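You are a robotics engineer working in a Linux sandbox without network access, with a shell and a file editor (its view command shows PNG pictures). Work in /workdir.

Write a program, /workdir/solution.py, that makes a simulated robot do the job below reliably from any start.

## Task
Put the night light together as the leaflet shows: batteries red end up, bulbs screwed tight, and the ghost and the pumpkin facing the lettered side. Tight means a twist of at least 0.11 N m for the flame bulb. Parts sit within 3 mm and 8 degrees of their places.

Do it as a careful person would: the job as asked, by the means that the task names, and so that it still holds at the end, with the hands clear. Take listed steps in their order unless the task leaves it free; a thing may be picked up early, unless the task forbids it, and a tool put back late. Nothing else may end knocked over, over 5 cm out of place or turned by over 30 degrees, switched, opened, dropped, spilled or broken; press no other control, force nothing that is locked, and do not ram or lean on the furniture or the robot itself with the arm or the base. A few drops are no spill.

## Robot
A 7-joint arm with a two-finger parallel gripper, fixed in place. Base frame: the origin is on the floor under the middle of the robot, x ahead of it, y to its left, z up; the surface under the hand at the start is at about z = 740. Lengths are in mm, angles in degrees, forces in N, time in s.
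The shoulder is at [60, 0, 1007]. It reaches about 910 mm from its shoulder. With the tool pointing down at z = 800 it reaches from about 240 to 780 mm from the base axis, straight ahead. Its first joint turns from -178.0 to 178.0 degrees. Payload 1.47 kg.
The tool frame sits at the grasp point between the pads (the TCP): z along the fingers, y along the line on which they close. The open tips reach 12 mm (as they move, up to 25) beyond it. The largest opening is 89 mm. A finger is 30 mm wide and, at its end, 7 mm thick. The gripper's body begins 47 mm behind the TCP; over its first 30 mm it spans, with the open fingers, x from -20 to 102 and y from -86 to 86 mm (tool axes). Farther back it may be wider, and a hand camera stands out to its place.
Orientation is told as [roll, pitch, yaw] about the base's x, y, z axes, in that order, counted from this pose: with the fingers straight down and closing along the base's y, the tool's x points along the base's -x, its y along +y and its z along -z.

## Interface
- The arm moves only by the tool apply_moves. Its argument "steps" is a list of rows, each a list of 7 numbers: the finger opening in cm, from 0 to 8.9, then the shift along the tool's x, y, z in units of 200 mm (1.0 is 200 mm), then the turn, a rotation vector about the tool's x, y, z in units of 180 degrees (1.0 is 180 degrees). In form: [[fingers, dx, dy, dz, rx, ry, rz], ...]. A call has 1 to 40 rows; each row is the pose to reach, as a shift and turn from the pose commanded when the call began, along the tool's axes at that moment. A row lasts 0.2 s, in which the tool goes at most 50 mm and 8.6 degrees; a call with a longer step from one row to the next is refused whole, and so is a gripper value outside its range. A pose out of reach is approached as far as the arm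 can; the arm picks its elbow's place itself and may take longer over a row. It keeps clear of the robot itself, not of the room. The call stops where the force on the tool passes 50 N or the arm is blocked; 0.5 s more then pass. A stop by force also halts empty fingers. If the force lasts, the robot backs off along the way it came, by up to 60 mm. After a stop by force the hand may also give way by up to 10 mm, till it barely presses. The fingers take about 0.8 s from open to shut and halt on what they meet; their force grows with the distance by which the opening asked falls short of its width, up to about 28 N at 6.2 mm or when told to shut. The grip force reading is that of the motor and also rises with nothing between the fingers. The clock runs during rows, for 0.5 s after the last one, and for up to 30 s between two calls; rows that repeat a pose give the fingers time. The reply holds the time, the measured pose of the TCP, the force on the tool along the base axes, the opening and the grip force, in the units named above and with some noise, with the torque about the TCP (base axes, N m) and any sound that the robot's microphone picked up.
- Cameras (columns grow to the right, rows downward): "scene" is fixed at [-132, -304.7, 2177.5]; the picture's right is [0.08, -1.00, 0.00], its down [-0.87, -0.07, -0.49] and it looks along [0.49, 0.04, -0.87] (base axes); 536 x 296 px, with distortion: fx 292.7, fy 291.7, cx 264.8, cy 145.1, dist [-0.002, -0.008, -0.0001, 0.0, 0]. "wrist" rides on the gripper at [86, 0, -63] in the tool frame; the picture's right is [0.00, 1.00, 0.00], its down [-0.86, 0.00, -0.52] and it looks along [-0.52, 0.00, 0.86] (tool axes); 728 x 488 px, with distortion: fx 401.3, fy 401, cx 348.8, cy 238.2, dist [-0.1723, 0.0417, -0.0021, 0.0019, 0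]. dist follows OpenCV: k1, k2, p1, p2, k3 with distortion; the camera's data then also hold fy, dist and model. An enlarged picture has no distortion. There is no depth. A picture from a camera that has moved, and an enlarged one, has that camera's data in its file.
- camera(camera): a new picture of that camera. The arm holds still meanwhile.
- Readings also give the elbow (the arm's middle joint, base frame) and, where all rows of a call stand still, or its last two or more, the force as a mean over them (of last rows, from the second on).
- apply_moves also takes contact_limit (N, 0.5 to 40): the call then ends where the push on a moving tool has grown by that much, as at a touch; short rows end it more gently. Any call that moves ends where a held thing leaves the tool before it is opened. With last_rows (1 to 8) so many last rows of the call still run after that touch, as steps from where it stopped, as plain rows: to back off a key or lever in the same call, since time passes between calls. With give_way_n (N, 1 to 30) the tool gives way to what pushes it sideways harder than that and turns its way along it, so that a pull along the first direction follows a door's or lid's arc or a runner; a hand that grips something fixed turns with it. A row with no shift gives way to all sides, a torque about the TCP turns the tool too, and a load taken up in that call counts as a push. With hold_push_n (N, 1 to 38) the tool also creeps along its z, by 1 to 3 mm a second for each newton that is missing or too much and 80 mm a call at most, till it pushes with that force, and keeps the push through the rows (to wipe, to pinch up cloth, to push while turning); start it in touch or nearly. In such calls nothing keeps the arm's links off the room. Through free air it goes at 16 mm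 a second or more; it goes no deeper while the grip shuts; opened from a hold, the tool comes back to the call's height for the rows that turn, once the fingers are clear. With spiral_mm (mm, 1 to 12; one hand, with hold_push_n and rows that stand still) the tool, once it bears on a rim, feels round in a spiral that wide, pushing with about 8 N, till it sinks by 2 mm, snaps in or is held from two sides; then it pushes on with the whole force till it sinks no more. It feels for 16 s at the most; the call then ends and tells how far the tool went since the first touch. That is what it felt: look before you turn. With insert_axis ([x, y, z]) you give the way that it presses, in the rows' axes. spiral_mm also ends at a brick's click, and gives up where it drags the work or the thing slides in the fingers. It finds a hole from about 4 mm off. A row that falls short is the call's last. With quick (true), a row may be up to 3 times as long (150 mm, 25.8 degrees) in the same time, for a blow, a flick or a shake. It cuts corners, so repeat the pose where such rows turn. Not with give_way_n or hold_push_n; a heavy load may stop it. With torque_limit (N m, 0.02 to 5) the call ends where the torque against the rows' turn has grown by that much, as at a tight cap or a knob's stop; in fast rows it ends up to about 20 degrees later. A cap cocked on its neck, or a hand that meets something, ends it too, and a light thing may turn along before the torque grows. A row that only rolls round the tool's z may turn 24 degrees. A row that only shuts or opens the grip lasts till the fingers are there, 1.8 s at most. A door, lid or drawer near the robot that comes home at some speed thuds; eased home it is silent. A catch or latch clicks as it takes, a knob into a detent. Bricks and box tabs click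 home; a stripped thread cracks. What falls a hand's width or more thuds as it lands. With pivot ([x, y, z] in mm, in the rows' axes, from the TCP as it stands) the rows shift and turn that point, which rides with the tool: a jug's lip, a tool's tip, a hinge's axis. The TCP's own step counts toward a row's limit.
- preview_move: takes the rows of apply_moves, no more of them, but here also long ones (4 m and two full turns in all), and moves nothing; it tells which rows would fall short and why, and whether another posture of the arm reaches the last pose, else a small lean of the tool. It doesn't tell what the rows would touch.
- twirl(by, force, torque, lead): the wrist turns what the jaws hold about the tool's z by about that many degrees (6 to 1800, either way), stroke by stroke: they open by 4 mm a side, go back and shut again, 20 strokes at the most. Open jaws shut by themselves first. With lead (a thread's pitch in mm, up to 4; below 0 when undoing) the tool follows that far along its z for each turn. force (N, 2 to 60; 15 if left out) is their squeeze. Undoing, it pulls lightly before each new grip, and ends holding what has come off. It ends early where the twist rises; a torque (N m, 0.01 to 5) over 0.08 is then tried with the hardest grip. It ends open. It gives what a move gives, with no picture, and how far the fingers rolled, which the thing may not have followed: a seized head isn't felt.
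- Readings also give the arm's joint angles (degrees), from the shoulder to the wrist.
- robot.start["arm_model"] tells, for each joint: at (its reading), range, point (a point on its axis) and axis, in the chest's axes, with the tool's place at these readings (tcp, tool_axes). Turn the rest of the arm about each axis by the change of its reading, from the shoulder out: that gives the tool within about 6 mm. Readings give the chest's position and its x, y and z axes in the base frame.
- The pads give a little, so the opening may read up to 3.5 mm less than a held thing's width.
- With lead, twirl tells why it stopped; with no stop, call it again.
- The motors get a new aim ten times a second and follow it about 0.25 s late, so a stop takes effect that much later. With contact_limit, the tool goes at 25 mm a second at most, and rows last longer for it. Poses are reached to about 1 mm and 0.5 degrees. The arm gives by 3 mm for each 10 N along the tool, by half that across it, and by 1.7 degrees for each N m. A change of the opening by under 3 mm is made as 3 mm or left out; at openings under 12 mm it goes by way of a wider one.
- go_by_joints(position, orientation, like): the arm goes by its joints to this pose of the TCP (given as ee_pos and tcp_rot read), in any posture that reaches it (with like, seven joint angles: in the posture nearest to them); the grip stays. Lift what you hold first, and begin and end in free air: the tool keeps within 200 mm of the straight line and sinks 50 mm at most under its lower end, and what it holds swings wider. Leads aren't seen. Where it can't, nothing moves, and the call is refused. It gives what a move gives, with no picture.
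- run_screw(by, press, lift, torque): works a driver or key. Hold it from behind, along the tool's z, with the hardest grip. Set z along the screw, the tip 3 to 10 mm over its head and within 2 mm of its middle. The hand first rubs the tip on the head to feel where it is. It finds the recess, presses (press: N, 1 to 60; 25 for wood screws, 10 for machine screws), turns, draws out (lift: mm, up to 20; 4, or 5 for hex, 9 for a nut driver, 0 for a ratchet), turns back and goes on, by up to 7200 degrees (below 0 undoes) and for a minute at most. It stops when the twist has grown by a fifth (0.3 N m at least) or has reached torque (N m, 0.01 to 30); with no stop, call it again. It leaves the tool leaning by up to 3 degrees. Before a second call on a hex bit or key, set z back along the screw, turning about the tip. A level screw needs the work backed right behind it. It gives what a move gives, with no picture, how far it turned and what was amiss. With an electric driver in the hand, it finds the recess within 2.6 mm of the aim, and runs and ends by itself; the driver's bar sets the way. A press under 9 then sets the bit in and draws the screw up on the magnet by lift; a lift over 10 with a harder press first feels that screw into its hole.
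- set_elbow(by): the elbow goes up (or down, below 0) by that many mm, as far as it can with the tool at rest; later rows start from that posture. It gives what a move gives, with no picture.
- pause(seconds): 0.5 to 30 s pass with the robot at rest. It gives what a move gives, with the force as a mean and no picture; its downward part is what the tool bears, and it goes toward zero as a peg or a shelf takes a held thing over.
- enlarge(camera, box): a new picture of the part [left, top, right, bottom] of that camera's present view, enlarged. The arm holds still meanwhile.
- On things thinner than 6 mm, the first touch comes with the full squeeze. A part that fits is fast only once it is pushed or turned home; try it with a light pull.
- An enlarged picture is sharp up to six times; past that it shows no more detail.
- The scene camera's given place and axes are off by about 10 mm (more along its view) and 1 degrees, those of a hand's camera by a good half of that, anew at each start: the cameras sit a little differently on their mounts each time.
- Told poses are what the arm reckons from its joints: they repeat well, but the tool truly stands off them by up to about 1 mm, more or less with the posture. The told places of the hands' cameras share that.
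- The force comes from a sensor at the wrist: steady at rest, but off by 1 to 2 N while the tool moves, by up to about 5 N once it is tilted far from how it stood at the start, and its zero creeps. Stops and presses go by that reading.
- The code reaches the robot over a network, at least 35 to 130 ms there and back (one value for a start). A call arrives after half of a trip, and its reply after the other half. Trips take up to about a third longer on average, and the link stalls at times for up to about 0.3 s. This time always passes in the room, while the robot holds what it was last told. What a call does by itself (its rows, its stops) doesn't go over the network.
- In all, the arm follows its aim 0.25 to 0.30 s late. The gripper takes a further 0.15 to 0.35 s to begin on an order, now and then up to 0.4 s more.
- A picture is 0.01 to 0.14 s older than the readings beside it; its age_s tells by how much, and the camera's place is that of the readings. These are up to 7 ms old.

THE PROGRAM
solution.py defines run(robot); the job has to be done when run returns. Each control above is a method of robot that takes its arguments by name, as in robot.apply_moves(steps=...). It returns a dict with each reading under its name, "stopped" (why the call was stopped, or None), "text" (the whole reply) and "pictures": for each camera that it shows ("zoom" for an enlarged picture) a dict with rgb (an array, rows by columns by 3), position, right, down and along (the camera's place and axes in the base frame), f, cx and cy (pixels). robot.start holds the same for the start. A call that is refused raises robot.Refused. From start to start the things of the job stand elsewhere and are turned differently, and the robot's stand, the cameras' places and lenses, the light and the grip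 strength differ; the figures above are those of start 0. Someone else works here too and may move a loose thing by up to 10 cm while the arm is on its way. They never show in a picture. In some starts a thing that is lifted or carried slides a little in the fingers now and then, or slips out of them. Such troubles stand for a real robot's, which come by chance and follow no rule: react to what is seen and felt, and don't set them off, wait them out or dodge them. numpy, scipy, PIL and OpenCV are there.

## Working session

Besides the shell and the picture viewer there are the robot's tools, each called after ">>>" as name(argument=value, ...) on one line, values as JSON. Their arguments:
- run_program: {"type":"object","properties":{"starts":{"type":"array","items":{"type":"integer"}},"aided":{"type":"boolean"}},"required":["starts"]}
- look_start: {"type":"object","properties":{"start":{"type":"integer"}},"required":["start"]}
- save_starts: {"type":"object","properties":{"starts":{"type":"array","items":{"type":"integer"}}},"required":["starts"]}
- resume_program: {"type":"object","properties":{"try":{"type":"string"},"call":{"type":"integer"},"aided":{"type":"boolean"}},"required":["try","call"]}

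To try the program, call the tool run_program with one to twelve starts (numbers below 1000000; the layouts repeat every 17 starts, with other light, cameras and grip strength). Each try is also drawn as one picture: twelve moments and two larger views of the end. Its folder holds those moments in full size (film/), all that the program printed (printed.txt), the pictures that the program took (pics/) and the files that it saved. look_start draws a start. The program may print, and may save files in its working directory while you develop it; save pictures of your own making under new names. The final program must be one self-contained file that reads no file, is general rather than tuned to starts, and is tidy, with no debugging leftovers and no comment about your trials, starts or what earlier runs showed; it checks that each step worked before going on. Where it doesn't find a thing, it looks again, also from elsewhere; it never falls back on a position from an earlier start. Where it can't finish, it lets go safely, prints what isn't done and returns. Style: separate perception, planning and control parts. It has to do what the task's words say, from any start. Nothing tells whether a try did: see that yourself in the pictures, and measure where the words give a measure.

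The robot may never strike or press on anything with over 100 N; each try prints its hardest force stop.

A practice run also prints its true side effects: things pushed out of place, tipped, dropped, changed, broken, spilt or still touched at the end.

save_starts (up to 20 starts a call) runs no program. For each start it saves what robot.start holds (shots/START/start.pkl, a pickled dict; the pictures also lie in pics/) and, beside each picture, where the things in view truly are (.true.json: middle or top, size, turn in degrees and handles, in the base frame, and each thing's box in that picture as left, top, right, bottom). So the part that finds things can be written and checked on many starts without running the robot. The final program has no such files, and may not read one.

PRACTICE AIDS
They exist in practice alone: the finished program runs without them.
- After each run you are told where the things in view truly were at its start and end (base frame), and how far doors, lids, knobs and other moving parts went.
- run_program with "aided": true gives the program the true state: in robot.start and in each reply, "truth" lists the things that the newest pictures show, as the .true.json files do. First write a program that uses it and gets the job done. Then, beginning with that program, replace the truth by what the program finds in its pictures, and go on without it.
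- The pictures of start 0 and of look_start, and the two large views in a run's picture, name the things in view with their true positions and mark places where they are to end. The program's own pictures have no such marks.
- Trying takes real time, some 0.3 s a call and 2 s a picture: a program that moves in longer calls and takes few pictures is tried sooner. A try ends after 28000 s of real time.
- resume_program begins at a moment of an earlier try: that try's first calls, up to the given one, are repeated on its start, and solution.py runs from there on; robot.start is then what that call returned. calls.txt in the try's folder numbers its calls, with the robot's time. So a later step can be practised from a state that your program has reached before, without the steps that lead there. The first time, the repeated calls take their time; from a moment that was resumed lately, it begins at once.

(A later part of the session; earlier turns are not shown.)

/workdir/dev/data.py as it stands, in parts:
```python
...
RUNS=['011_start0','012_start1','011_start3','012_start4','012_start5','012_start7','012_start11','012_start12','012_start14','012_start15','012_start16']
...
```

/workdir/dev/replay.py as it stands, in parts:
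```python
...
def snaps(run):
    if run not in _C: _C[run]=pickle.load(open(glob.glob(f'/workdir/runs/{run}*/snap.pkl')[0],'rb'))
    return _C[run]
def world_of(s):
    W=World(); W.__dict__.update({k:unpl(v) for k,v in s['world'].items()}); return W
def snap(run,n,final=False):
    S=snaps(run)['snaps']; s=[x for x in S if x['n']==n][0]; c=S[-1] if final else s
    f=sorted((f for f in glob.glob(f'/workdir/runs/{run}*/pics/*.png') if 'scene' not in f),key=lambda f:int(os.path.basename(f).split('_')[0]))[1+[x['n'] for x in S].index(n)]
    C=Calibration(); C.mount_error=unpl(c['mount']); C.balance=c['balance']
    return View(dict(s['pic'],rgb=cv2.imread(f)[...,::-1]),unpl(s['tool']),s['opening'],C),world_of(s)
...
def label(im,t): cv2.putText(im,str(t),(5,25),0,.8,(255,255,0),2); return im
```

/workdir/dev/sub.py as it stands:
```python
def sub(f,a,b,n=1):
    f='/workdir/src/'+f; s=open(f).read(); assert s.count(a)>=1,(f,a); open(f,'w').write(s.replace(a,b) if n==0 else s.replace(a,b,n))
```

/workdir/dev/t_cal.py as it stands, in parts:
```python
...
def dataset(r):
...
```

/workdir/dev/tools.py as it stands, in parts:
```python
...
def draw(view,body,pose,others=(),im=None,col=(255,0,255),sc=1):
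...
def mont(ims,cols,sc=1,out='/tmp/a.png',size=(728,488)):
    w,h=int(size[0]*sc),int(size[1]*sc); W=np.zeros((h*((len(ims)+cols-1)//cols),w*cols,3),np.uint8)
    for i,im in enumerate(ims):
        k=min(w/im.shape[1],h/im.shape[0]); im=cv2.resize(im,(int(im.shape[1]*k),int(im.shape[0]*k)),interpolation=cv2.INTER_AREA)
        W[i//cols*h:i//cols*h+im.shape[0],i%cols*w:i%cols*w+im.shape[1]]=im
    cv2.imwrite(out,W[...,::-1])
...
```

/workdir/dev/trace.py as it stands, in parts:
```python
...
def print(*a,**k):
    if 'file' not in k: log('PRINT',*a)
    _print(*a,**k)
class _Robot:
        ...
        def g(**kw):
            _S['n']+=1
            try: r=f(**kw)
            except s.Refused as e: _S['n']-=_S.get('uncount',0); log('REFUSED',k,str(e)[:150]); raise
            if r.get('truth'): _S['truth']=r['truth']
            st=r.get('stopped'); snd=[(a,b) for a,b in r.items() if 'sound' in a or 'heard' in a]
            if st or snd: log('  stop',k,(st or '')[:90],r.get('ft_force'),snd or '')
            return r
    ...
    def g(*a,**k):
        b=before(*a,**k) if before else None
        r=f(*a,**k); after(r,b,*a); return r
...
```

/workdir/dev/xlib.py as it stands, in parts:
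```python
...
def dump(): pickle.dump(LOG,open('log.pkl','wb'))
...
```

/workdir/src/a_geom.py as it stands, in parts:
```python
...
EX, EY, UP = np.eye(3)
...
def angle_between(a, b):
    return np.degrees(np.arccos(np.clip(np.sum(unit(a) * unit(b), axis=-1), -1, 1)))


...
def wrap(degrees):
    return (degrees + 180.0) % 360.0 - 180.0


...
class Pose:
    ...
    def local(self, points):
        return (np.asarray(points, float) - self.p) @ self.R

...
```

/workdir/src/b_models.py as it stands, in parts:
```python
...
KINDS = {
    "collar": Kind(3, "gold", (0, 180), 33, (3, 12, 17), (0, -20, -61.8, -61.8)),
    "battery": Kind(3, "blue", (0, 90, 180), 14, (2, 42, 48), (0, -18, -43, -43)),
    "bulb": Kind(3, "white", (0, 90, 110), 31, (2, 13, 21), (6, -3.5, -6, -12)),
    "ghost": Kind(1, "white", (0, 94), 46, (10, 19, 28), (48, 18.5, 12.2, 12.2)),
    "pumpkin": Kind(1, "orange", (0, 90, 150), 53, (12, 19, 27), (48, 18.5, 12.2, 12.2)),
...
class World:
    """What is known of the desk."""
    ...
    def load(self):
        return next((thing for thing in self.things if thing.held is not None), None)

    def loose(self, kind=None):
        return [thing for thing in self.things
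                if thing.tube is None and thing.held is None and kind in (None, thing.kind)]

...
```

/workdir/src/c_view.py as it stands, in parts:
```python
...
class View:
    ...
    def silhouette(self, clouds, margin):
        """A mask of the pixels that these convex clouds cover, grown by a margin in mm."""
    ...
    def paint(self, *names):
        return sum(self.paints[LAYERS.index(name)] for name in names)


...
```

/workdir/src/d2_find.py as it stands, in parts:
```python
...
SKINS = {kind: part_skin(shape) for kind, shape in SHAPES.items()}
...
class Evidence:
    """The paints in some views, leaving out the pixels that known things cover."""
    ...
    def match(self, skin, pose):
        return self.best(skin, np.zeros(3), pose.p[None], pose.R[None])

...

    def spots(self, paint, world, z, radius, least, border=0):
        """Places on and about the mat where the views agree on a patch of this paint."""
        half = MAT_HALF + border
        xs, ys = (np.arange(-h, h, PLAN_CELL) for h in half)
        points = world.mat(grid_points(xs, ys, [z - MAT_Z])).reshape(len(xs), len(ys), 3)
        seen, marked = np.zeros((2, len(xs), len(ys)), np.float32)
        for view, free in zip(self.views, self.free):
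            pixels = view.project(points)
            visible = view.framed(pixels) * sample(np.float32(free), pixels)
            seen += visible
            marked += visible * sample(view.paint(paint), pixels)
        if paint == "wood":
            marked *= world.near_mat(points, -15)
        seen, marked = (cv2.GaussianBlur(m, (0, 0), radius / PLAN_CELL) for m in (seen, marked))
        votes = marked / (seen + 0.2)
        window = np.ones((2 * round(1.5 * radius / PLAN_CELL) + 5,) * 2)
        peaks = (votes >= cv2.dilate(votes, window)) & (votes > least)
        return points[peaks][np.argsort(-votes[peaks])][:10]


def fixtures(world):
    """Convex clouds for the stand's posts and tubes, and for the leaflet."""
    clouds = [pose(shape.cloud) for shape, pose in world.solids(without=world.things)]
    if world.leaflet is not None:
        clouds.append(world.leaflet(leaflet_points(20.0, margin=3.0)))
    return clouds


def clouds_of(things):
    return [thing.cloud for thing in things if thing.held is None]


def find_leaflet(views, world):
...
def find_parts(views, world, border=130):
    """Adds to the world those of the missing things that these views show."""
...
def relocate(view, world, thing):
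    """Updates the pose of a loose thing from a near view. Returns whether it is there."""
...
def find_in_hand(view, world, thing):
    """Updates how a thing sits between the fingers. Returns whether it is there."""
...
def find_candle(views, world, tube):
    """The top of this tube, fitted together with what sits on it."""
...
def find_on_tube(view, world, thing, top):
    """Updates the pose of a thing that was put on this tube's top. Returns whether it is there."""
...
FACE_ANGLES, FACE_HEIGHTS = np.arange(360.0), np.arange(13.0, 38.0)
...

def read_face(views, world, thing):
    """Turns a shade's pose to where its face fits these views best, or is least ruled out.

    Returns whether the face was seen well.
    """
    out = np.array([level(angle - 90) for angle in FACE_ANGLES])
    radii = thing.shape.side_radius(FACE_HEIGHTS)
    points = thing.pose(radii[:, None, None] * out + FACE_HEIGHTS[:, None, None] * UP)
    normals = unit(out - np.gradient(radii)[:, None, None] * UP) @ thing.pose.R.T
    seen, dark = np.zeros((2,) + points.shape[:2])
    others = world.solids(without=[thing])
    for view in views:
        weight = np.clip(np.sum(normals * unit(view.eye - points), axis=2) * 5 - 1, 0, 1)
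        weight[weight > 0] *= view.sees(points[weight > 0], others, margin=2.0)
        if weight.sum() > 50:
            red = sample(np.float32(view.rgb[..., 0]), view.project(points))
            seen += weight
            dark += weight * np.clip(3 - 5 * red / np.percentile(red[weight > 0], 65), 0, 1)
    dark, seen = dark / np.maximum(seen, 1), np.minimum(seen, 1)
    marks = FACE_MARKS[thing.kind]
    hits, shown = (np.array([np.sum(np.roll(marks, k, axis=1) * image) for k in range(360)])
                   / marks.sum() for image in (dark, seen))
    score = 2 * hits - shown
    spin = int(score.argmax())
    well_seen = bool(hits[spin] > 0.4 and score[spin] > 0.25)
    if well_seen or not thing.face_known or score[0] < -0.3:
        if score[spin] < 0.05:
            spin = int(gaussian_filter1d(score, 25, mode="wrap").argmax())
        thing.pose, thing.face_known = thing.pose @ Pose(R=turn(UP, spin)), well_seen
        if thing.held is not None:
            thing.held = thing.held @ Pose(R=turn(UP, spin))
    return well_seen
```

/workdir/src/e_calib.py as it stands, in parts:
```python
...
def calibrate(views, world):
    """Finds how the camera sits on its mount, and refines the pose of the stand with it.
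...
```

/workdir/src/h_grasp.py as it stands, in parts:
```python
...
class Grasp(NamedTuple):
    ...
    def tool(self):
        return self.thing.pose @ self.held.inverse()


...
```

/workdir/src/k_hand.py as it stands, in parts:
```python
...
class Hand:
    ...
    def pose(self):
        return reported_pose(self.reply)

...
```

View /tmp/a.png

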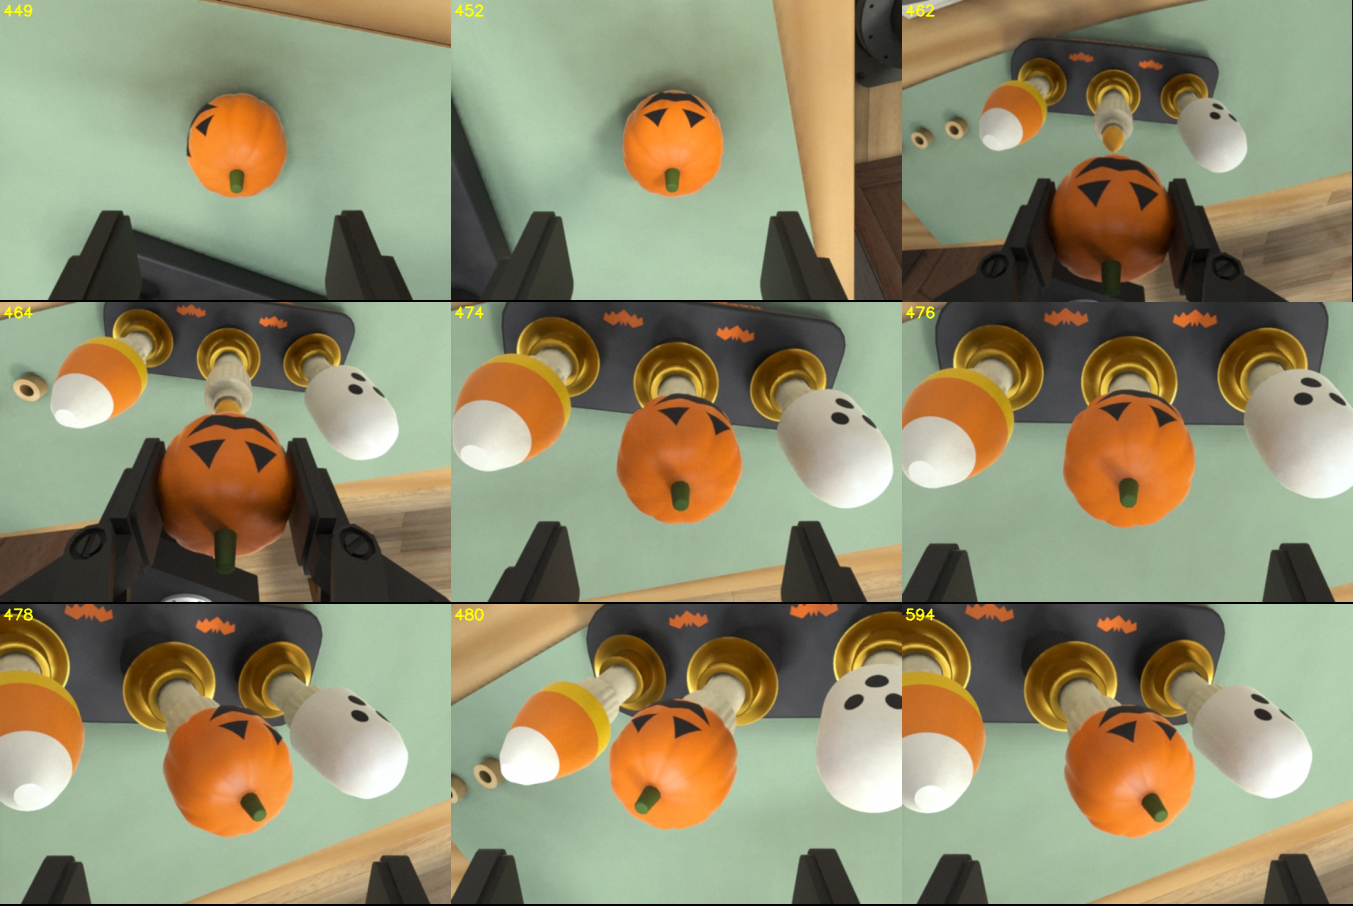

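```bash
cd /workdir; export OMP_NUM_THREADS=1 OPENBLAS_NUM_THREADS=1; cat > /tmp/ed.py <<'EOF'
exec(open('/workdir/dev/sub.py').read())
sub('d2_find.py','''def read_face(views, world, thing):
    """Turns a shade's pose to where its face fits these views best, or is least ruled out.

    Returns whether the face was seen well.
    """
''','''def face_scores(views, world, thing):
    """For each turn of a shade about its axis: the marks that are seen less those that lack."""
''')
sub('d2_find.py','''    score = 2 * hits - shown
    spin = int(score.argmax())
    well_seen = bool(hits[spin] > 0.4 and score[spin] > 0.25)
''','''    return 2 * hits - shown


def read_face(views, world, thing):
    """Turns a shade's pose to where its face fits these views best, or is least ruled out.

    Returns whether the face was seen well.
    """
    score = face_scores(views, world, thing)
    spin = int(score.argmax())
    rival = score[np.abs(wrap(FACE_ANGLES - spin)) > 15].max()
    well_seen = bool(score[spin] > 0.2 and score[spin] > rival + 0.12)
''')
EOF
python3 /tmp/ed.py; cat > dev/t_face.py <<'EOF'
exec(open('/workdir/dev/replay.py').read())
import re
for r in sys.argv[1:]:
    L=open(f'/workdir/runs/{r}/dev.log').read().split('\n'); ns=[s['n'] for s in snaps(r)['snaps']]; n0=snaps(r)['states'][0]['n']
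    for l in L:
        m=re.match(r'\s*(\d+).* face (\w+) (\w+) (\S+) err.*yaw (\S+)',l)
        if not m or int(m[1])<=n0 or int(m[1]) not in ns or int(m[1])>620: continue
        n=int(m[1]); v,W=snap(r,n); t=[x for x in W.things if x.kind==m[2]][0]
        if t.held is not None: t.pose=v.tool@t.held; find_in_hand(v,W,t)
        elif t.tube is not None: top,q=find_candle([v],W,t.tube); find_on_tube(v,W,t,top)
        else: relocate(v,W,t)
        s=face_scores([v],W,t); k=s.argmax(); rival=s[np.abs(wrap(FACE_ANGLES-k))>15].max()
        true=float(m[4])-float(m[5])
        print(r[4:],n,m[2],'held' if t.held else 'tube' if t.tube is not None else 'loose','el %.0f'%(90-angle_between(v.eye-t.middle,UP)),'best %.2f rival %.2f'%(s[k],rival),'err %.0f'%wrap(k-true))
EOF
python3 dev/t_face.py 015_start14 014_start10 015_start1 015_start11 015_start4
```

```text
start14 387 ghost loose el 51 best 0.90 rival 0.00 err 0
start14 416 ghost held el 40 best 0.85 rival 0.05 err 1
start14 418 ghost held el 38 best 0.85 rival 0.05 err 0
start14 424 ghost tube el 60 best 0.87 rival 0.12 err 1
start14 449 pumpkin loose el 51 best 0.12 rival 0.00 err 3
start14 452 pumpkin loose el 51 best 0.57 rival 0.04 err 0
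start14 462 pumpkin held el 41 best 0.65 rival 0.19 err -1
start14 464 pumpkin held el 41 best 0.40 rival 0.08 err 0
start14 474 pumpkin tube el 59 best 0.25 rival 0.08 err -1
start14 476 pumpkin tube el 63 best 0.25 rival 0.07 err 0
start14 478 pumpkin tube el 51 best 0.18 rival 0.00 err -2
start14 480 pumpkin tube el 51 best 0.42 rival 0.09 err 1
start14 489 pumpkin held el 40 best 0.43 rival 0.09 err 0
start14 491 pumpkin held el 40 best 0.43 rival 0.11 err 0
start14 499 pumpkin tube el 62 best 0.29 rival 0.10 err 1
start14 501 pumpkin tube el 63 best 0.30 rival 0.08 err 0
start14 503 pumpkin tube el 51 best 0.28 rival 0.02 err -1
start14 505 pumpkin tube el 50 best 0.30 rival 0.03 err 2
start14 507 pumpkin loose el 63 best 0.25 rival 0.06 err 0
start14 509 pumpkin loose el 63 best 0.25 rival 0.07 err 1
start14 511 pumpkin loose el 63 best 0.25 rival 0.07 err 0
start14 520 pumpkin held el 40 best 0.59 rival 0.15 err 1
start14 522 pumpkin held el 42 best 0.57 rival 0.17 err 1
start14 528 pumpkin tube el 60 best 0.26 rival 0.09 err 1
start14 530 pumpkin tube el 63 best 0.30 rival 0.08 err 0
start14 532 pumpkin tube el 51 best 0.28 rival 0.02 err -1
start14 534 pumpkin tube el 50 best 0.31 rival 0.03 err 2
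start14 536 pumpkin loose el 63 best 0.25 rival 0.06 err 0
start14 538 pumpkin loose el 63 best 0.26 rival 0.07 err 0
start14 540 pumpkin loose el 63 best 0.25 rival 0.07 err 1
start14 549 pumpkin held el 40 best 0.42 rival 0.07 err -2
start14 551 pumpkin held el 36 best 0.73 rival 0.17 err 0
start14 561 pumpkin tube el 60 best 0.26 rival 0.06 err 0
start14 563 pumpkin tube el 63 best 0.30 rival 0.07 err 0
start14 565 pumpkin tube el 51 best 0.30 rival 0.03 err -1
start14 567 pumpkin tube el 51 best 0.29 rival 0.02 err 1
start14 569 pumpkin loose el 63 best 0.26 rival 0.07 err 0
start14 571 pumpkin loose el 63 best 0.26 rival 0.07 err 0
start14 573 pumpkin loose el 63 best 0.26 rival 0.07 err 0
start14 582 pumpkin held el 40 best 0.63 rival 0.16 err 1
start14 584 pumpkin held el 41 best 0.49 rival 0.10 err 1
start14 590 pumpkin tube el 59 best 0.27 rival 0.08 err 1
start14 592 pumpkin tube el 63 best 0.30 rival 0.09 err 0
start14 594 pumpkin tube el 51 best 0.32 rival 0.04 err -1
start14 596 ghost tube el 63 best 0.84 rival 0.09 err 1
start14 600 pumpkin tube el 63 best 0.26 rival 0.08 err 0
start14 602 pumpkin tube el 52 best 0.31 rival 0.04 err -1
start14 604 pumpkin tube el 51 best 0.27 rival 0.02 err 1
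start14 606 pumpkin loose el 63 best 0.24 rival 0.06 err 0
start14 608 pumpkin loose el 63 best 0.26 rival 0.07 err 0
start14 610 pumpkin loose el 63 best 0.25 rival 0.07 err 0
start14 619 pumpkin held el 40 best 0.64 rival 0.14 err 0
start10 274 ghost loose el 50 best 0.99 rival 0.13 err 1
start10 286 ghost held el 39 best 0.76 rival 0.11 err 2
start10 288 ghost held el 38 best 0.77 rival 0.11 err 2
start10 296 ghost tube el 57 best 0.55 rival 0.04 err 1
start10 332 pumpkin loose el 50 best 0.83 rival 0.15 err 0
start10 342 pumpkin held el 40 best 0.49 rival 0.10 err 1
start10 344 pumpkin held el 39 best 0.53 rival 0.11 err 2
start10 351 pumpkin tube el 58 best 0.41 rival 0.14 err 0
start10 353 ghost tube el 50 best 0.97 rival 0.00 err 0
start10 357 pumpkin tube el 50 best 0.79 rival 0.14 err 0
start10 366 pumpkin held el 40 best 0.53 rival 0.14 err 1
start10 368 pumpkin held el 42 best 0.67 rival 0.15 err 0
start10 374 pumpkin tube el 60 best 0.37 rival 0.11 err 0
start11 243 ghost loose el 62 best 0.93 rival 0.16 err 0
start11 258 ghost held el 46 best 0.68 rival 0.04 err 2
start11 260 ghost held el 42 best 0.65 rival 0.03 err 2
start11 266 ghost tube el 63 best 0.78 rival 0.19 err 1
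start11 292 ghost tube el 49 best 0.96 rival 0.10 err 1
start4 460 ghost loose el 51 best 0.00 rival 0.00 err -28
start4 464 ghost loose el 51 best 0.03 rival 0.00 err -7
start4 504 pumpkin loose el 51 best 0.00 rival 0.00 err 24
start4 538 pumpkin loose el 51 best 0.00 rival 0.00 err 25
start4 592 pumpkin loose el 51 best 0.00 rival 0.00 err 25
```

```bash
cd /workdir; sed -i 's/score\[spin\] > 0.2 and score\[spin\] > rival + 0.12/score[spin] > max(0.16, rival + 0.11)/' src/d2_find.py; grep -v "stop apply_moves stopped in row .*force on the tool changed" runs/015_start11/dev.log | cut -c1-260 | sed -n '1,12p;48,80p'; ls runs/015_start11; cat dev/t_plan.py
```

```text
   2     5s  untwist [  48.1  -11.9  -14.3  119.8   -3.1   71.8 -144.9] [ 26.6 -31.3   0.4 138.1   0.7  39.9  -0.4]
   7    14s  untwist [ 19.3  12.1 -34.3  95.   38.5  61.3 -73.8] [ -9.4  -8.9  -2.  114.6  30.5  57.8 -69.8]
  14    24s  untwist [ 11.  -47.9  35.7 143.5  36.1  47.7 -18. ] [ 53.4 -31.1   1.7 137.7  -6.8  40.9  14.2]
  19    30s  untwist [ 49.6 -14.3  37.1 121.7 -17.3  45.9  52.4] [ 89.3 -11.6   1.3 118.4 -28.3  51.9  59.4]
  21    32s  calibrate 5 [6.  1.2 0.6] [ 0.5 -0.6 -0. ]
  21    32s  find_stand 5 0.94 (array([446.9, 349. , 754.3]), np.float64(-52.9))
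  32    54s  calibrate 10 [ 2.3 -3.   7.4] [ 0.1 -0.4  0.1]
  32    54s  find_stand 10 0.98 (array([447.1, 352.2, 746.3]), np.float64(-53.0))
  32    54s  parts 10 [('collar', [-17.0, -54.0], 0), ('pumpkin', [171.0, -79.0], 0), ('collar', [-342.0, 164.0], 15), ('collar', [-302.0, -70.0], 0), ('bulb', [89.0, -28.0], 90), ('corn', [343.0, -46.0], 0), ('ghost', [407.0, 93.0], 0), ('bulb', [343.0, 192.0
  32    54s  face pumpkin False 77 err [-1.6  0.1  0.7] tilt 0/0 yaw 2
  32    54s  face ghost False 74 err [-2.1  0.5  0.6] tilt 0/0 yaw 21
  32    54s STEP collar 0 real 87 cpu 29
 102   223s  relocate battery True 0.94 [ 0.5 -0.8  0.1] err [-0.6 -0.6  0.1] tilt 0/0
 106   232s  grip 14.0 27.7 [ 0.1  0.1 -0.3] [ 68.2  13.9  16.1 130.   -6.4  36.8  10.7]
 110   238s  in_hand True 0.86 [-0.4 -0.4 -0.5] 0.7
 110   238s  stand True 0.77 [-0.2 -0.6  0. ]
 112   239s  in_hand True 1.0 [0.3 0.5 0.1] 0.1
 112   239s  candle 0.95 [0.3 0.1 0.7]
 115   246s  lower True [  0.3   0.3 -31. ] [ 0.   0.  -0.2] [ 51.2  17.5  -0.6 110.2   0.5  51.3  10.2]
 118   249s  candle 0.99 [ 0.1 -0.1  0.6]
 118   249s  on_tube battery True 0.98 [  0.1   0.1 -41.9] err [-0.6  0.3  3.2] tilt 0/0
 118   249s STEP battery 2 real 315 cpu 38
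 118   249s GRASP battery 2 ('battery', 'fit', 'cost 0.1 lean 0 pitch 0', array([141.2, 610.2, 765.1]))
 121   258s  relocate battery True 0.67 [ 0.5 -0.2 -0.1] err [-0.3 -0.2 -0. ] tilt 1/0
 125   266s  grip 14.0 22.2 [-0.3 -0.1 -0.1] [ 67.1  40.4  18.9  90.4 -14.7  51.6 -49. ]
 129   273s  in_hand True 0.99 [-0.6 -1.1 -0.5] 1.0
 129   273s  stand True 0.87 [ 0.2 -0.3  0. ]
 131   274s  in_hand True 0.98 [-0.  -0.4  0.2] 0.3
 131   274s  candle 0.91 [-0.  -0.2  0.2]
 134   281s  lower True [ -0.2  -0.1 -31.2] [-0.7  2.3  0.3] [ 34.3  15.8  -1.6 112.4   2.5  51.9 -55.6]
 137   284s  candle 0.9 [ 0.2 -0.4  0.2]
 137   284s  on_tube battery True 1.0 [ -0.3   0.1 -42.8] err [-1.2 -0.1  2.5] tilt 2/0
 137   284s STEP battery 1 real 364 cpu 39
 137   284s GRASP battery 1 None
 141   299s  find_stand 2 0.85 (array([447.2, 352.3, 746.7]), np.float64(-53.1))
 141   299s  parts 2 [('battery', [-31.0, 191.0], 89)] missing []
 141   299s PRINT battery, middle tube: the hand has no way to take the part
 141   299s STEP battery 1 real 386 cpu 50
 141   299s GRASP battery 1 None
 145   311s  find_stand 2 0.83 (array([447.3, 352.3, 746.4]), np.float64(-53.1))
 145   311s  parts 2 [('battery', [-31.0, 191.0], 92)] missing []
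 145   311s PRINT battery, middle tube: the hand has no way to take the part
 145   311s STEP battery 1 real 403 cpu 57
 145   311s GRASP battery 1 None
 149   323s  find_stand 2 0.83 (array([447.4, 352.3, 746.7]), np.float64(-53.1))
calls.txt
dev.log
film
film.png
pics
printed.txt
snap.pkl
solution.py
exec(open('/workdir/dev/data.py').read())
import time
STEPS=[(k,t) for k in('collar','battery','bulb') for t in(0,2,1)]+[('ghost',0),('corn',2),('pumpkin',1)]
def desc(g):
    e=g.held.R.T@UP; y=g.held.R.T@EY; ez=np.cross(y,UP)
    return 'c%.1f l%.0f p%.0f o%.0f'%(g.cost,angle_between(g.tool.axis,-UP),np.degrees(np.arctan2(e@ez,-e[2])),g.opening)
def simulate(W,PL,quiet=False):
    o=[]
    for kind,tube in STEPS:
        for n in range(4):
            t0=time.time(); c=[(PL.grasp_to_fit(t,tube),t) for t in W.loose(kind)]; c=[x for x in c if x[0]]
            if c and (n or min(x[0].cost for x in c)<6 or not any(PL.grasp_to_park(t) for t in W.loose(kind))):
                g,t=min(c,key=lambda x:x[0].cost); t.tube=tube; t.pose=W.tube_top(tube)@Pose(KINDS[kind].heights[3]*UP)
                if g.cost>(4 if t.kind!='bulb' else 5.5) or n: o.append(f'{kind}{tube} {desc(g)}')
                if kind=='bulb' and PL.screwing(t,np.zeros(7)) is None: o.append('NOSCREW')
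                break
            c=[(PL.grasp_to_park(t),t) for t in W.loose(kind)]; c=[x for x in c if x[0]]
            if not c: o.append(f'{kind}{tube} STUCK '+str([(W.mat.local(t.middle).round(),round(t.tilt)) for t in W.loose(kind)])); W.things.remove(W.loose(kind)[0]); break
            g,t=min(c,key=lambda x:x[0].cost); t.pose=PL.parking(t,g.held,KINDS[kind].width)[0]; o.append(f'PARK {kind} {desc(g)} ->{t.tilt:.0f} {time.time()-t0:.0f}s')
    return o
if len(sys.argv)>1:
  for r in RUNS[int(sys.argv[1])::2]:
    V,T,E=loadx(r); vs=[v for t,v,k in V if t in('find','survey','cal')]; c=f'/workdir/runs/{r}/world.pkl'
    if os.path.exists(c): W=pickle.load(open(c,'rb'))
    else:
        W=World(); W.mat,wh=find_mat(vs[:5]); W.leaflet=find_leaflet(vs,W); W.stand=find_stand(vs,W); find_parts(vs,W)
        for t in W.things:
            if t.kind in FACES: t.pose=true_world(V,T,r).loose(t.kind)[0].pose
        pickle.dump(W,open(c,'wb'))
    st=pickle.load(open(f'/workdir/shots/{r.split("start")[1]}/start.pkl','rb')); PL=Planner(ArmModel(st),W,None); t0=time.time()
    print(r,simulate(W,PL),round(time.time()-t0),flush=True)
```

```bash
cd /workdir; export OMP_NUM_THREADS=1 OPENBLAS_NUM_THREADS=1; sed -i 's#runs/{run}\*/#runs/{run}/#g' dev/replay.py; cat > /tmp/t.py <<'EOF'
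exec(open('/workdir/dev/replay.py').read())
r='015_start11'
ims=[label(snap(r,n)[0].rgb.copy(),n) for n in (11,16,139,141)]
mont(ims,2,0.9)
v,W=snap(r,145); b=W.loose('battery'); print(b)
W=world_of([s for s in snaps(r)['states'] if s['n']==141][0]); b=W.loose('battery')[0]
print('stand-local',W.stand.local(b.middle),W.stand.R.T@b.pose.axis,'leaflet',W.leaflet.local(b.middle),W.leaflet.R.T@b.pose.axis,'mat',W.mat.local(b.middle))
EOF
python3 /tmp/t.py
```

```text
[]
stand-local [ -7.92 124.74   0.5 ] [-0.14  0.99  0.01] leaflet [ 47.7  -26.77   7.23] [-0.14  0.99  0.01] mat [-30.98 190.74   1.23]
```

View /tmp/a.png

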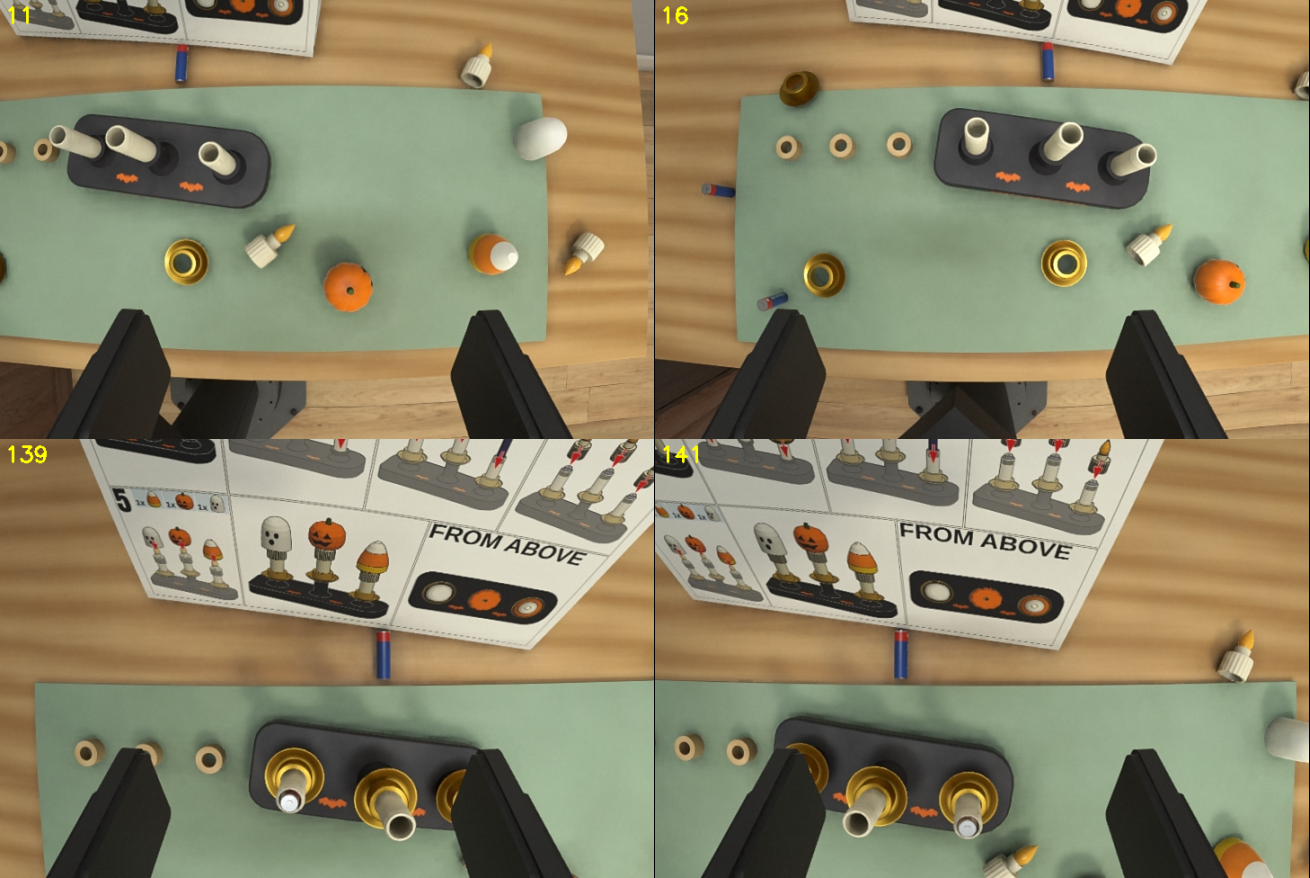

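```bash
cd /workdir; grep -v "stop apply_moves stopped in row .*force on the tool changed" runs/015_start4/dev.log | cut -c1-200 | awk '$1>=455 && $1<=520' | head -60; grep -E "PRINT|PARK" runs/015_start1/dev.log runs/014_start10/dev.log runs/015_start4/dev.log | cut -c1-170 | head -40
```

```text
 457  1159s  find_stand 4 0.88 (array([ 540.4, -146.7,  750.8]), np.float64(99.5))
 457  1159s  parts 4 [('ghost', [263.0, -37.0], 0)] missing []
 457  1159s PRINT ghost, left tube: the ghost wasn't where it had been seen
 457  1159s STEP ghost 0 real 1710 cpu 94
 460  1169s  relocate ghost True 0.79 [ 0.9 -2.5  3.5] err [ 0.7 -2.3  4.3] tilt 2/0 yaw -126
 460  1169s  face ghost False -180 err [ 0.7 -2.3  4.3] tilt 2/0 yaw 54
 464  1182s  relocate ghost True 0.53 [-0.5  0.6 -3.2] err [ 0.4 -2.7  1.1] tilt 0/0 yaw 54
 464  1182s  face ghost False -83 err [ 0.4 -2.7  1.1] tilt 0/0 yaw -29
 467  1189s  relocate ghost False 0.43 [0. 0. 0.] err [ 0.4 -2.7  1.1] tilt 0/0 yaw -29
 471  1195s  find_stand 2 0.91 (array([ 540.8, -146.4,  750.7]), np.float64(99.5))
 471  1195s  parts 2 [('ghost', [616.0, 202.0], 91)] missing []
 471  1195s PRINT ghost, left tube: the ghost wasn't where it had been seen
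 471  1195s STEP ghost 0 real 1740 cpu 97
 471  1195s PRINT ghost, left tube: there is no place to look from
 471  1195s STEP ghost 0 real 1740 cpu 98
 471  1195s PRINT ghost, left tube: there is no place to look from
 471  1195s STEP ghost 0 real 1740 cpu 98
 471  1195s PRINT ghost, left tube: there is no place to look from
 471  1195s STEP ghost 0 real 1740 cpu 98
 471  1195s PRINT ghost, left tube: there is no place to look from
 471  1195s STEP ghost 0 real 1741 cpu 98
 471  1195s PRINT ghost, left tube: there is no place to look from
 471  1195s STEP ghost 0 real 1741 cpu 98
 471  1195s PRINT ghost, left tube: there is no place to look from
 471  1195s STEP ghost 0 real 1741 cpu 99
 471  1195s PRINT ghost, left tube: there is no place to look from
 471  1195s STEP ghost 0 real 1741 cpu 99
 471  1195s PRINT ghost, left tube: there is no place to look from
 471  1195s STEP corn 2 real 1741 cpu 99
 471  1195s GRASP corn 2 ('corn', 'fit', 'cost 0.2 lean 1 pitch 0', array([ 593.7, -436.3,  784. ]))
 474  1210s  relocate corn True 0.97 [-0.1  2.3  0.5] err [0.5 1.5 7.6] tilt 0/0
 478  1219s  grip 46.8 16.5 [ 0.5 -0.2  0.3] [ -35.5   56.7   -6.2   62.4    5.9   60.8 -132.7]
 482  1226s  in_hand True 0.93 [-1.   0.7  1. ] 0.2
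 482  1226s  stand True 0.85 [-0.3  0.6  0.3]
 484  1227s  in_hand True 0.93 [-0.1 -0.1  0. ] 0.1
 484  1227s  candle 0.75 [0.1 0.3 1.3]
 487  1235s  lower True [-0.3 -0.3 12.4] [ 0.1 -0.3  2.3] [ -14.9    5.4    7.   123.3   -0.9   51.3 -123. ]
 490  1238s  candle 0.9 [0.4 0.4 1.5]
 490  1238s  on_tube corn True 0.95 [ 0.4  0.1 12.8] err [0.5 1.1 7.1] tilt 0/0
 490  1238s STEP pumpkin 1 real 1792 cpu 101
 494  1249s  relocate pumpkin False 0.49 [0. 0. 0.] err [ 0.3 -1.1  2.6] tilt 0/0 yaw 0
 499  1260s  untwist [-16.  -45.7 -37.4 148.3  -3.4  47.4 -48.3] [-54.1 -28.4  -5.7 131.3  28.   61.3 -70.1]
 501  1261s  find_stand 2 0.85 (array([ 540.8, -146.5,  751.3]), np.float64(99.3))
 501  1261s  parts 2 [('pumpkin', [47.0, -87.0], 0)] missing []
 501  1261s PRINT pumpkin, middle tube: the pumpkin wasn't where it had been seen
 501  1261s STEP pumpkin 1 real 1811 cpu 103
 504  1270s  relocate pumpkin True 0.5 [0.2 1.2 0.3] err [1.7 1.5 1.1] tilt 1/0 yaw -92
 504  1270s  face pumpkin False 179 err [1.7 1.5 1.1] tilt 1/0 yaw 87
 508  1285s  relocate pumpkin False 0.45 [0. 0. 0.] err [1.7 1.5 1.1] tilt 1/0 yaw 87
 513  1296s  untwist [-15.3 -45.8 -37.8 148.4  -3.6  47.3 -47.7] [-53.9 -28.4  -5.3 131.6  28.2  60.6 -69.8]
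 515  1298s  find_stand 2 0.85 (array([ 540.7, -146.8,  751.4]), np.float64(99.3))
 515  1298s  parts 2 [('pumpkin', [47.0, -87.0], 0)] missing []
 515  1298s PRINT pumpkin, middle tube: the pumpkin wasn't where it had been seen
 515  1298s STEP pumpkin 1 real 1844 cpu 106
 518  1307s  relocate pumpkin False 0.48 [0. 0. 0.] err [1.1 0.2 0.5] tilt 0/0 yaw -92
runs/015_start1/dev.log: 182   359s PRINT bulb, left tube: the bulb slipped out of the fingers
runs/015_start1/dev.log: 182   359s GRASP bulb 0 ('bulb', 'PARK', 'cost 3.0 lean 10 pitch -80', array([688.8,  98.8, 761.5]))
runs/015_start1/dev.log: 231   540s GRASP bulb 2 ('bulb', 'PARK', 'cost 4.4 lean 13 pitch -90', array([819.9, 135.3, 761.5]))
runs/015_start1/dev.log: 286   730s GRASP bulb 1 ('bulb', 'PARK', 'cost 3.3 lean 0 pitch 110', array([669.4, -85.7, 758. ]))
runs/015_start1/dev.log: 348   960s GRASP ghost 0 ('ghost', 'PARK', 'cost 2.3 lean 40 pitch -40', array([910.1, -87.7, 771.3]))
runs/015_start1/dev.log: 438  1147s PRINT The night light is put together.
runs/014_start10/dev.log: 218   589s GRASP bulb 1 ('bulb', 'PARK', 'cost 3.5 lean 8 pitch -90', array([ 416.3, -575.8,  761.2]))
runs/014_start10/dev.log: 304   855s PRINT corn, right tube: the corn wasn't where it had been seen
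runs/014_start10/dev.log: 357   952s PRINT pumpkin, middle tube: the pumpkin is turned by 4 degrees
runs/014_start10/dev.log: 375   982s PRINT The night light is put together.
runs/015_start4/dev.log: 100   219s PRINT collar, right tube: the collar slipped out of the fingers
runs/015_start4/dev.log: 144   307s PRINT collar, middle tube: the collar slipped out of the fingers
runs/015_start4/dev.log: 257   506s GRASP battery 1 ('battery', 'PARK', 'cost 3.4 lean 0 pitch -90', array([647. , 177.5, 747.9]))
runs/015_start4/dev.log: 380   919s PRINT bulb, middle tube: the fingers missed the bulb
runs/015_start4/dev.log: 380   919s GRASP bulb 1 ('bulb', 'PARK', 'cost 9.3 lean 40 pitch 50', array([ 630.1, -509.4,  761.7]))
runs/015_start4/dev.log: 457  1159s PRINT ghost, left tube: the ghost wasn't where it had been seen
runs/015_start4/dev.log: 471  1195s PRINT ghost, left tube: the ghost wasn't where it had been seen
runs/015_start4/dev.log: 471  1195s PRINT ghost, left tube: there is no place to look from
runs/015_start4/dev.log: 471  1195s PRINT ghost, left tube: there is no place to look from
runs/015_start4/dev.log: 471  1195s PRINT ghost, left tube: there is no place to look from
runs/015_start4/dev.log: 471  1195s PRINT ghost, left tube: there is no place to look from
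runs/015_start4/dev.log: 471  1195s PRINT ghost, left tube: there is no place to look from
runs/015_start4/dev.log: 471  1195s PRINT ghost, left tube: there is no place to look from
runs/015_start4/dev.log: 471  1195s PRINT ghost, left tube: there is no place to look from
runs/015_start4/dev.log: 471  1195s PRINT ghost, left tube: there is no place to look from
runs/015_start4/dev.log: 501  1261s PRINT pumpkin, middle tube: the pumpkin wasn't where it had been seen
runs/015_start4/dev.log: 515  1298s PRINT pumpkin, middle tube: the pumpkin wasn't where it had been seen
runs/015_start4/dev.log: 525  1321s PRINT pumpkin, middle tube: the pumpkin wasn't where it had been seen
runs/015_start4/dev.log: 535  1344s PRINT pumpkin, middle tube: the pumpkin wasn't where it had been seen
runs/015_start4/dev.log: 549  1381s PRINT pumpkin, middle tube: the pumpkin wasn't where it had been seen
runs/015_start4/dev.log: 559  1403s PRINT pumpkin, middle tube: the pumpkin wasn't where it had been seen
runs/015_start4/dev.log: 569  1426s PRINT pumpkin, middle tube: the pumpkin wasn't where it had been seen
runs/015_start4/dev.log: 579  1448s PRINT pumpkin, middle tube: the pumpkin wasn't where it had been seen
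runs/015_start4/dev.log: 589  1471s PRINT pumpkin, middle tube: the pumpkin wasn't where it had been seen
runs/015_start4/dev.log: 603  1508s PRINT pumpkin, middle tube: the pumpkin wasn't where it had been seen
runs/015_start4/dev.log: 606  1514s PRINT Not done: ghost on the left tube, pumpkin on the middle tube
```

```bash
cd /workdir; export OMP_NUM_THREADS=1 OPENBLAS_NUM_THREADS=1; cat > /tmp/t.py <<'EOF'
exec(open('/workdir/dev/replay.py').read())
r='015_start4'
W=world_of([s for s in snaps(r)['states'] if s['n']==471][0]); g=W.loose('ghost')[0]; print(g.middle)
ims=[]
for n in (467,469,471,494):
    v=snap(r,n)[0]; ims.append(label(draw(v,g.body,g.pose),n))
mont(ims,2,0.8)
EOF
python3 /tmp/t.py
```

```text
[ 653.13 -776.38  761.38]
```

View /tmp/a.png

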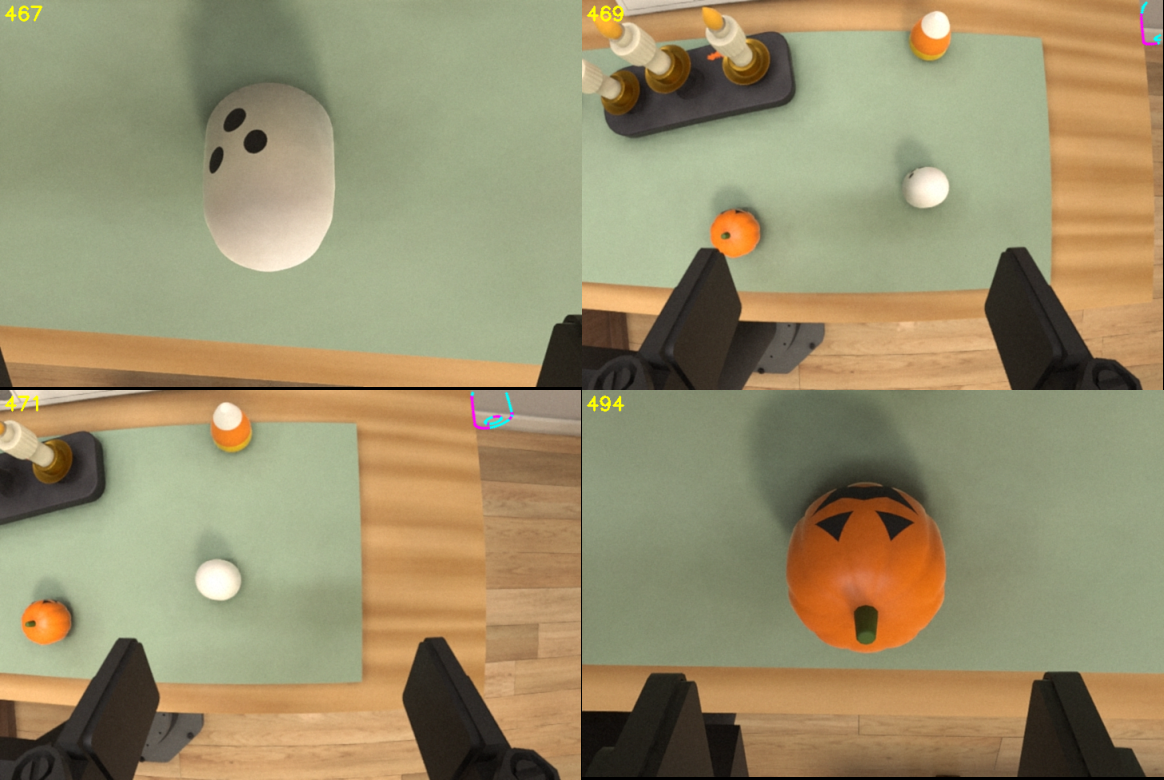

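```bash
cd /workdir; export OMP_NUM_THREADS=1 OPENBLAS_NUM_THREADS=1; cat > /tmp/ed.py <<'EOF'
exec(open('/workdir/dev/sub.py').read())
sub('d2_find.py','''    def spots(self, paint''','''    def on_desk(self, thing):
        """The share of mat and wood in a band about a thing's silhouette."""
        bands = [free & view.silhouette([thing.cloud], 9.0) & ~view.silhouette([thing.cloud], 3.0)
                 for view, free in zip(self.views, self.free)]
        desk = sum(np.sum(1 - view.paint("print")[band]) for view, band in zip(self.views, bands))
        return desk / max(np.sum(bands), 1)

    def spots(self, paint''')
EOF
python3 /tmp/ed.py; cat > dev/t_false.py <<'EOF'
exec(open('/workdir/dev/t_cal.py').read().split("ALL=")[0])
_fo=fit_outline; SH={}
def fit_outline(*a,**k):
    r=_fo(*a,**k); SH[id(r[0])]=r[1]; return r
for r in RUNS[int(sys.argv[1])::2]:
    vs,tests,TW,E=dataset(r); C=vs[0].calibration
    W=World(); W.mat=TW.mat; W.stand=TW.stand; W.leaflet=find_leaflet(vs[:5],W); calibrate(vs,W)
    find_parts(vs,W); ev=Evidence(vs,fixtures(W)); real=list(W.things)
    print(r,'real',len(real),'min desk',sorted((round(float(ev.on_desk(t)),2),t.kind) for t in real if t.kind!='cup')[:2],'min share',sorted((round(SH[id(t.pose)],2),t.kind) for t in real if t.kind!='cup')[:2],flush=True)
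    for sel in ([0],[1,2],[3,4],[1],[4],[7]):
        sub=[vs[i] for i in sel]; W.things=list(real); W.missing=lambda k:(k!='cup')*(KINDS[k].count*2-sum(t.kind==k for t in W.things))
        find_parts(sub,W,280); ev=Evidence(sub,fixtures(W)+clouds_of(real))
        for t in W.things[len(real):]: print('   false',sel,t.kind,W.mat.local(t.middle)[:2].round(),round(t.tilt),'desk %.2f share %.2f paint %.2f'%(ev.on_desk(t),SH[id(t.pose)],ev.match(SKINS[t.kind],t.pose).share),flush=True)
EOF
(timeout 560 python3 dev/t_false.py 0 > /tmp/s0.txt 2>&1 &  timeout 560 python3 dev/t_false.py 1 > /tmp/s1.txt 2>&1; wait); cat /tmp/s0.txt /tmp/s1.txt | cut -c1-160 | head -90
```

```text
011_start0 real 15 min desk [(0.89, 'battery'), (0.93, 'battery')] min share [(0.71, 'collar'), (0.73, 'battery')]
011_start3 real 15 min desk [(0.92, 'battery'), (0.95, 'collar')] min share [(0.81, 'bulb'), (0.82, 'bulb')]
012_start5 real 15 min desk [(0.97, 'battery'), (0.97, 'battery')] min share [(0.76, 'collar'), (0.8, 'collar')]
012_start11 real 15 min desk [(0.93, 'battery'), (0.94, 'battery')] min share [(0.79, 'battery'), (0.81, 'collar')]
   false [4] ghost [126. 266.] 94 desk 0.84 share 0.45 paint 0.87
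012_start14 real 15 min desk [(0.94, 'bulb'), (0.95, 'battery')] min share [(0.73, 'collar'), (0.77, 'collar')]
   false [4] ghost [ 199. -240.] 94 desk 0.78 share 0.44 paint 0.27
012_start16 real 15 min desk [(0.84, 'bulb'), (0.87, 'ghost')] min share [(0.82, 'collar'), (0.83, 'battery')]
012_start1 real 15 min desk [(0.97, 'bulb'), (0.97, 'collar')] min share [(0.82, 'battery'), (0.83, 'collar')]
012_start4 real 15 min desk [(0.92, 'bulb'), (0.93, 'battery')] min share [(0.73, 'bulb'), (0.75, 'battery')]
   false [0] bulb [-596.  -23.] 91 desk 0.39 share 0.45 paint 0.35
   false [1, 2] bulb [-122.  266.] 0 desk 0.72 share 0.49 paint 0.53
   false [1] ghost [-124.  271.] 92 desk 0.78 share 0.42 paint 0.47
   false [4] bulb [ 218. -205.] 93 desk 0.61 share 0.49 paint 0.25
012_start7 real 15 min desk [(0.89, 'corn'), (0.9, 'ghost')] min share [(0.81, 'collar'), (0.82, 'battery')]
   false [4] bulb [ 210. -193.] 91 desk 0.91 share 0.75 paint 0.26
012_start12 real 15 min desk [(0.94, 'bulb'), (0.95, 'battery')] min share [(0.81, 'collar'), (0.84, 'collar')]
   false [0] ghost [623. 243.] 94 desk 0.65 share 0.45 paint 0.92
   false [1] ghost [-162.  268.] 93 desk 0.80 share 0.45 paint 0.56
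012_start15 real 15 min desk [(0.92, 'corn'), (0.96, 'battery')] min share [(0.8, 'battery'), (0.8, 'collar')]
```

```bash
cd /workdir; export OMP_NUM_THREADS=1 OPENBLAS_NUM_THREADS=1; cat > dev/t_true.py <<'EOF'
exec(open('/workdir/dev/t_cal.py').read().split("ALL=")[0])
_fo=fit_outline; SH={}
def fit_outline(*a,**k):
    r=_fo(*a,**k); SH[id(r[0])]=r[1]; return r
out=[]
for r in RUNS[int(sys.argv[1])::2]:
    vs,tests,TW,E=dataset(r); C=vs[0].calibration
    W=World(); W.mat=TW.mat; W.stand=TW.stand; W.leaflet=find_leaflet(vs[:5],W); calibrate(vs,W)
    for sel in ([1],[2,3],[4]):
        sub=[vs[i] for i in sel]; W.things=[]
        find_parts(sub,W,160)
        for t in W.things:
            if t.kind=='cup': continue
            ev=Evidence(sub,fixtures(W)+clouds_of([x for x in W.things if x is not t]))
            e=min(np.linalg.norm(x.middle-t.middle) for x in TW.things if x.kind==t.kind)
            out.append((r,sel,t.kind,e,ev.on_desk(t),SH[id(t.pose)],ev.match(SKINS[t.kind],t.pose).share))
pickle.dump(out,open(f'/tmp/true{sys.argv[1]}.pkl','wb'))
EOF
(timeout 560 python3 dev/t_true.py 0 &  timeout 560 python3 dev/t_true.py 1; wait); python3 - <<'EOF'
import pickle,numpy as np
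o=pickle.load(open('/tmp/true0.pkl','rb'))+pickle.load(open('/tmp/true1.pkl','rb'))
good=[x for x in o if x[3]<10]; print(len(good),len(o))
for k in ('collar','battery','bulb','ghost','pumpkin','corn'):
    a=np.array([x[4:] for x in good if x[2]==k]); print(k,len(a),np.percentile(a,[0,5,50],axis=0).round(2).tolist(), np.sort(a[:,1]+a[:,2])[:4].round(2))
for x in o:
    if x[3]>=10: print(x[0],x[1],x[2],np.round(x[3:],2))
EOF
```

```text
253 257
collar 69 [[0.94, 0.65, 0.41], [0.96, 0.72, 0.58], [1.0, 0.83, 0.74]] [1.11 1.25 1.26 1.27]
battery 53 [[0.87, 0.53, 0.29], [0.92, 0.62, 0.32], [0.97, 0.86, 0.51]] [0.87 0.91 0.92 0.94]
bulb 66 [[0.8, 0.7, 0.61], [0.96, 0.81, 0.68], [0.98, 0.89, 0.88]] [1.41 1.47 1.52 1.54]
ghost 20 [[0.95, 0.84, 0.77], [0.95, 0.84, 0.85], [0.98, 0.98, 0.92]] [1.61 1.73 1.82 1.82]
pumpkin 25 [[0.89, 0.68, 0.57], [0.94, 0.83, 0.6], [0.99, 0.95, 0.74]] [1.29 1.41 1.53 1.54]
corn 20 [[0.87, 0.83, 0.51], [0.91, 0.84, 0.58], [0.99, 0.92, 0.77]] [1.49 1.5  1.51 1.54]
011_start0 [2, 3] ghost [4.3212e+02 5.4000e-01 4.2000e-01 9.8000e-01]
012_start4 [1] ghost [4.9372e+02 7.8000e-01 4.2000e-01 4.7000e-01]
012_start12 [1] ghost [5.3214e+02 8.0000e-01 4.5000e-01 5.6000e-01]
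012_start15 [2, 3] ghost [16.33  0.98  0.66  0.88]
```

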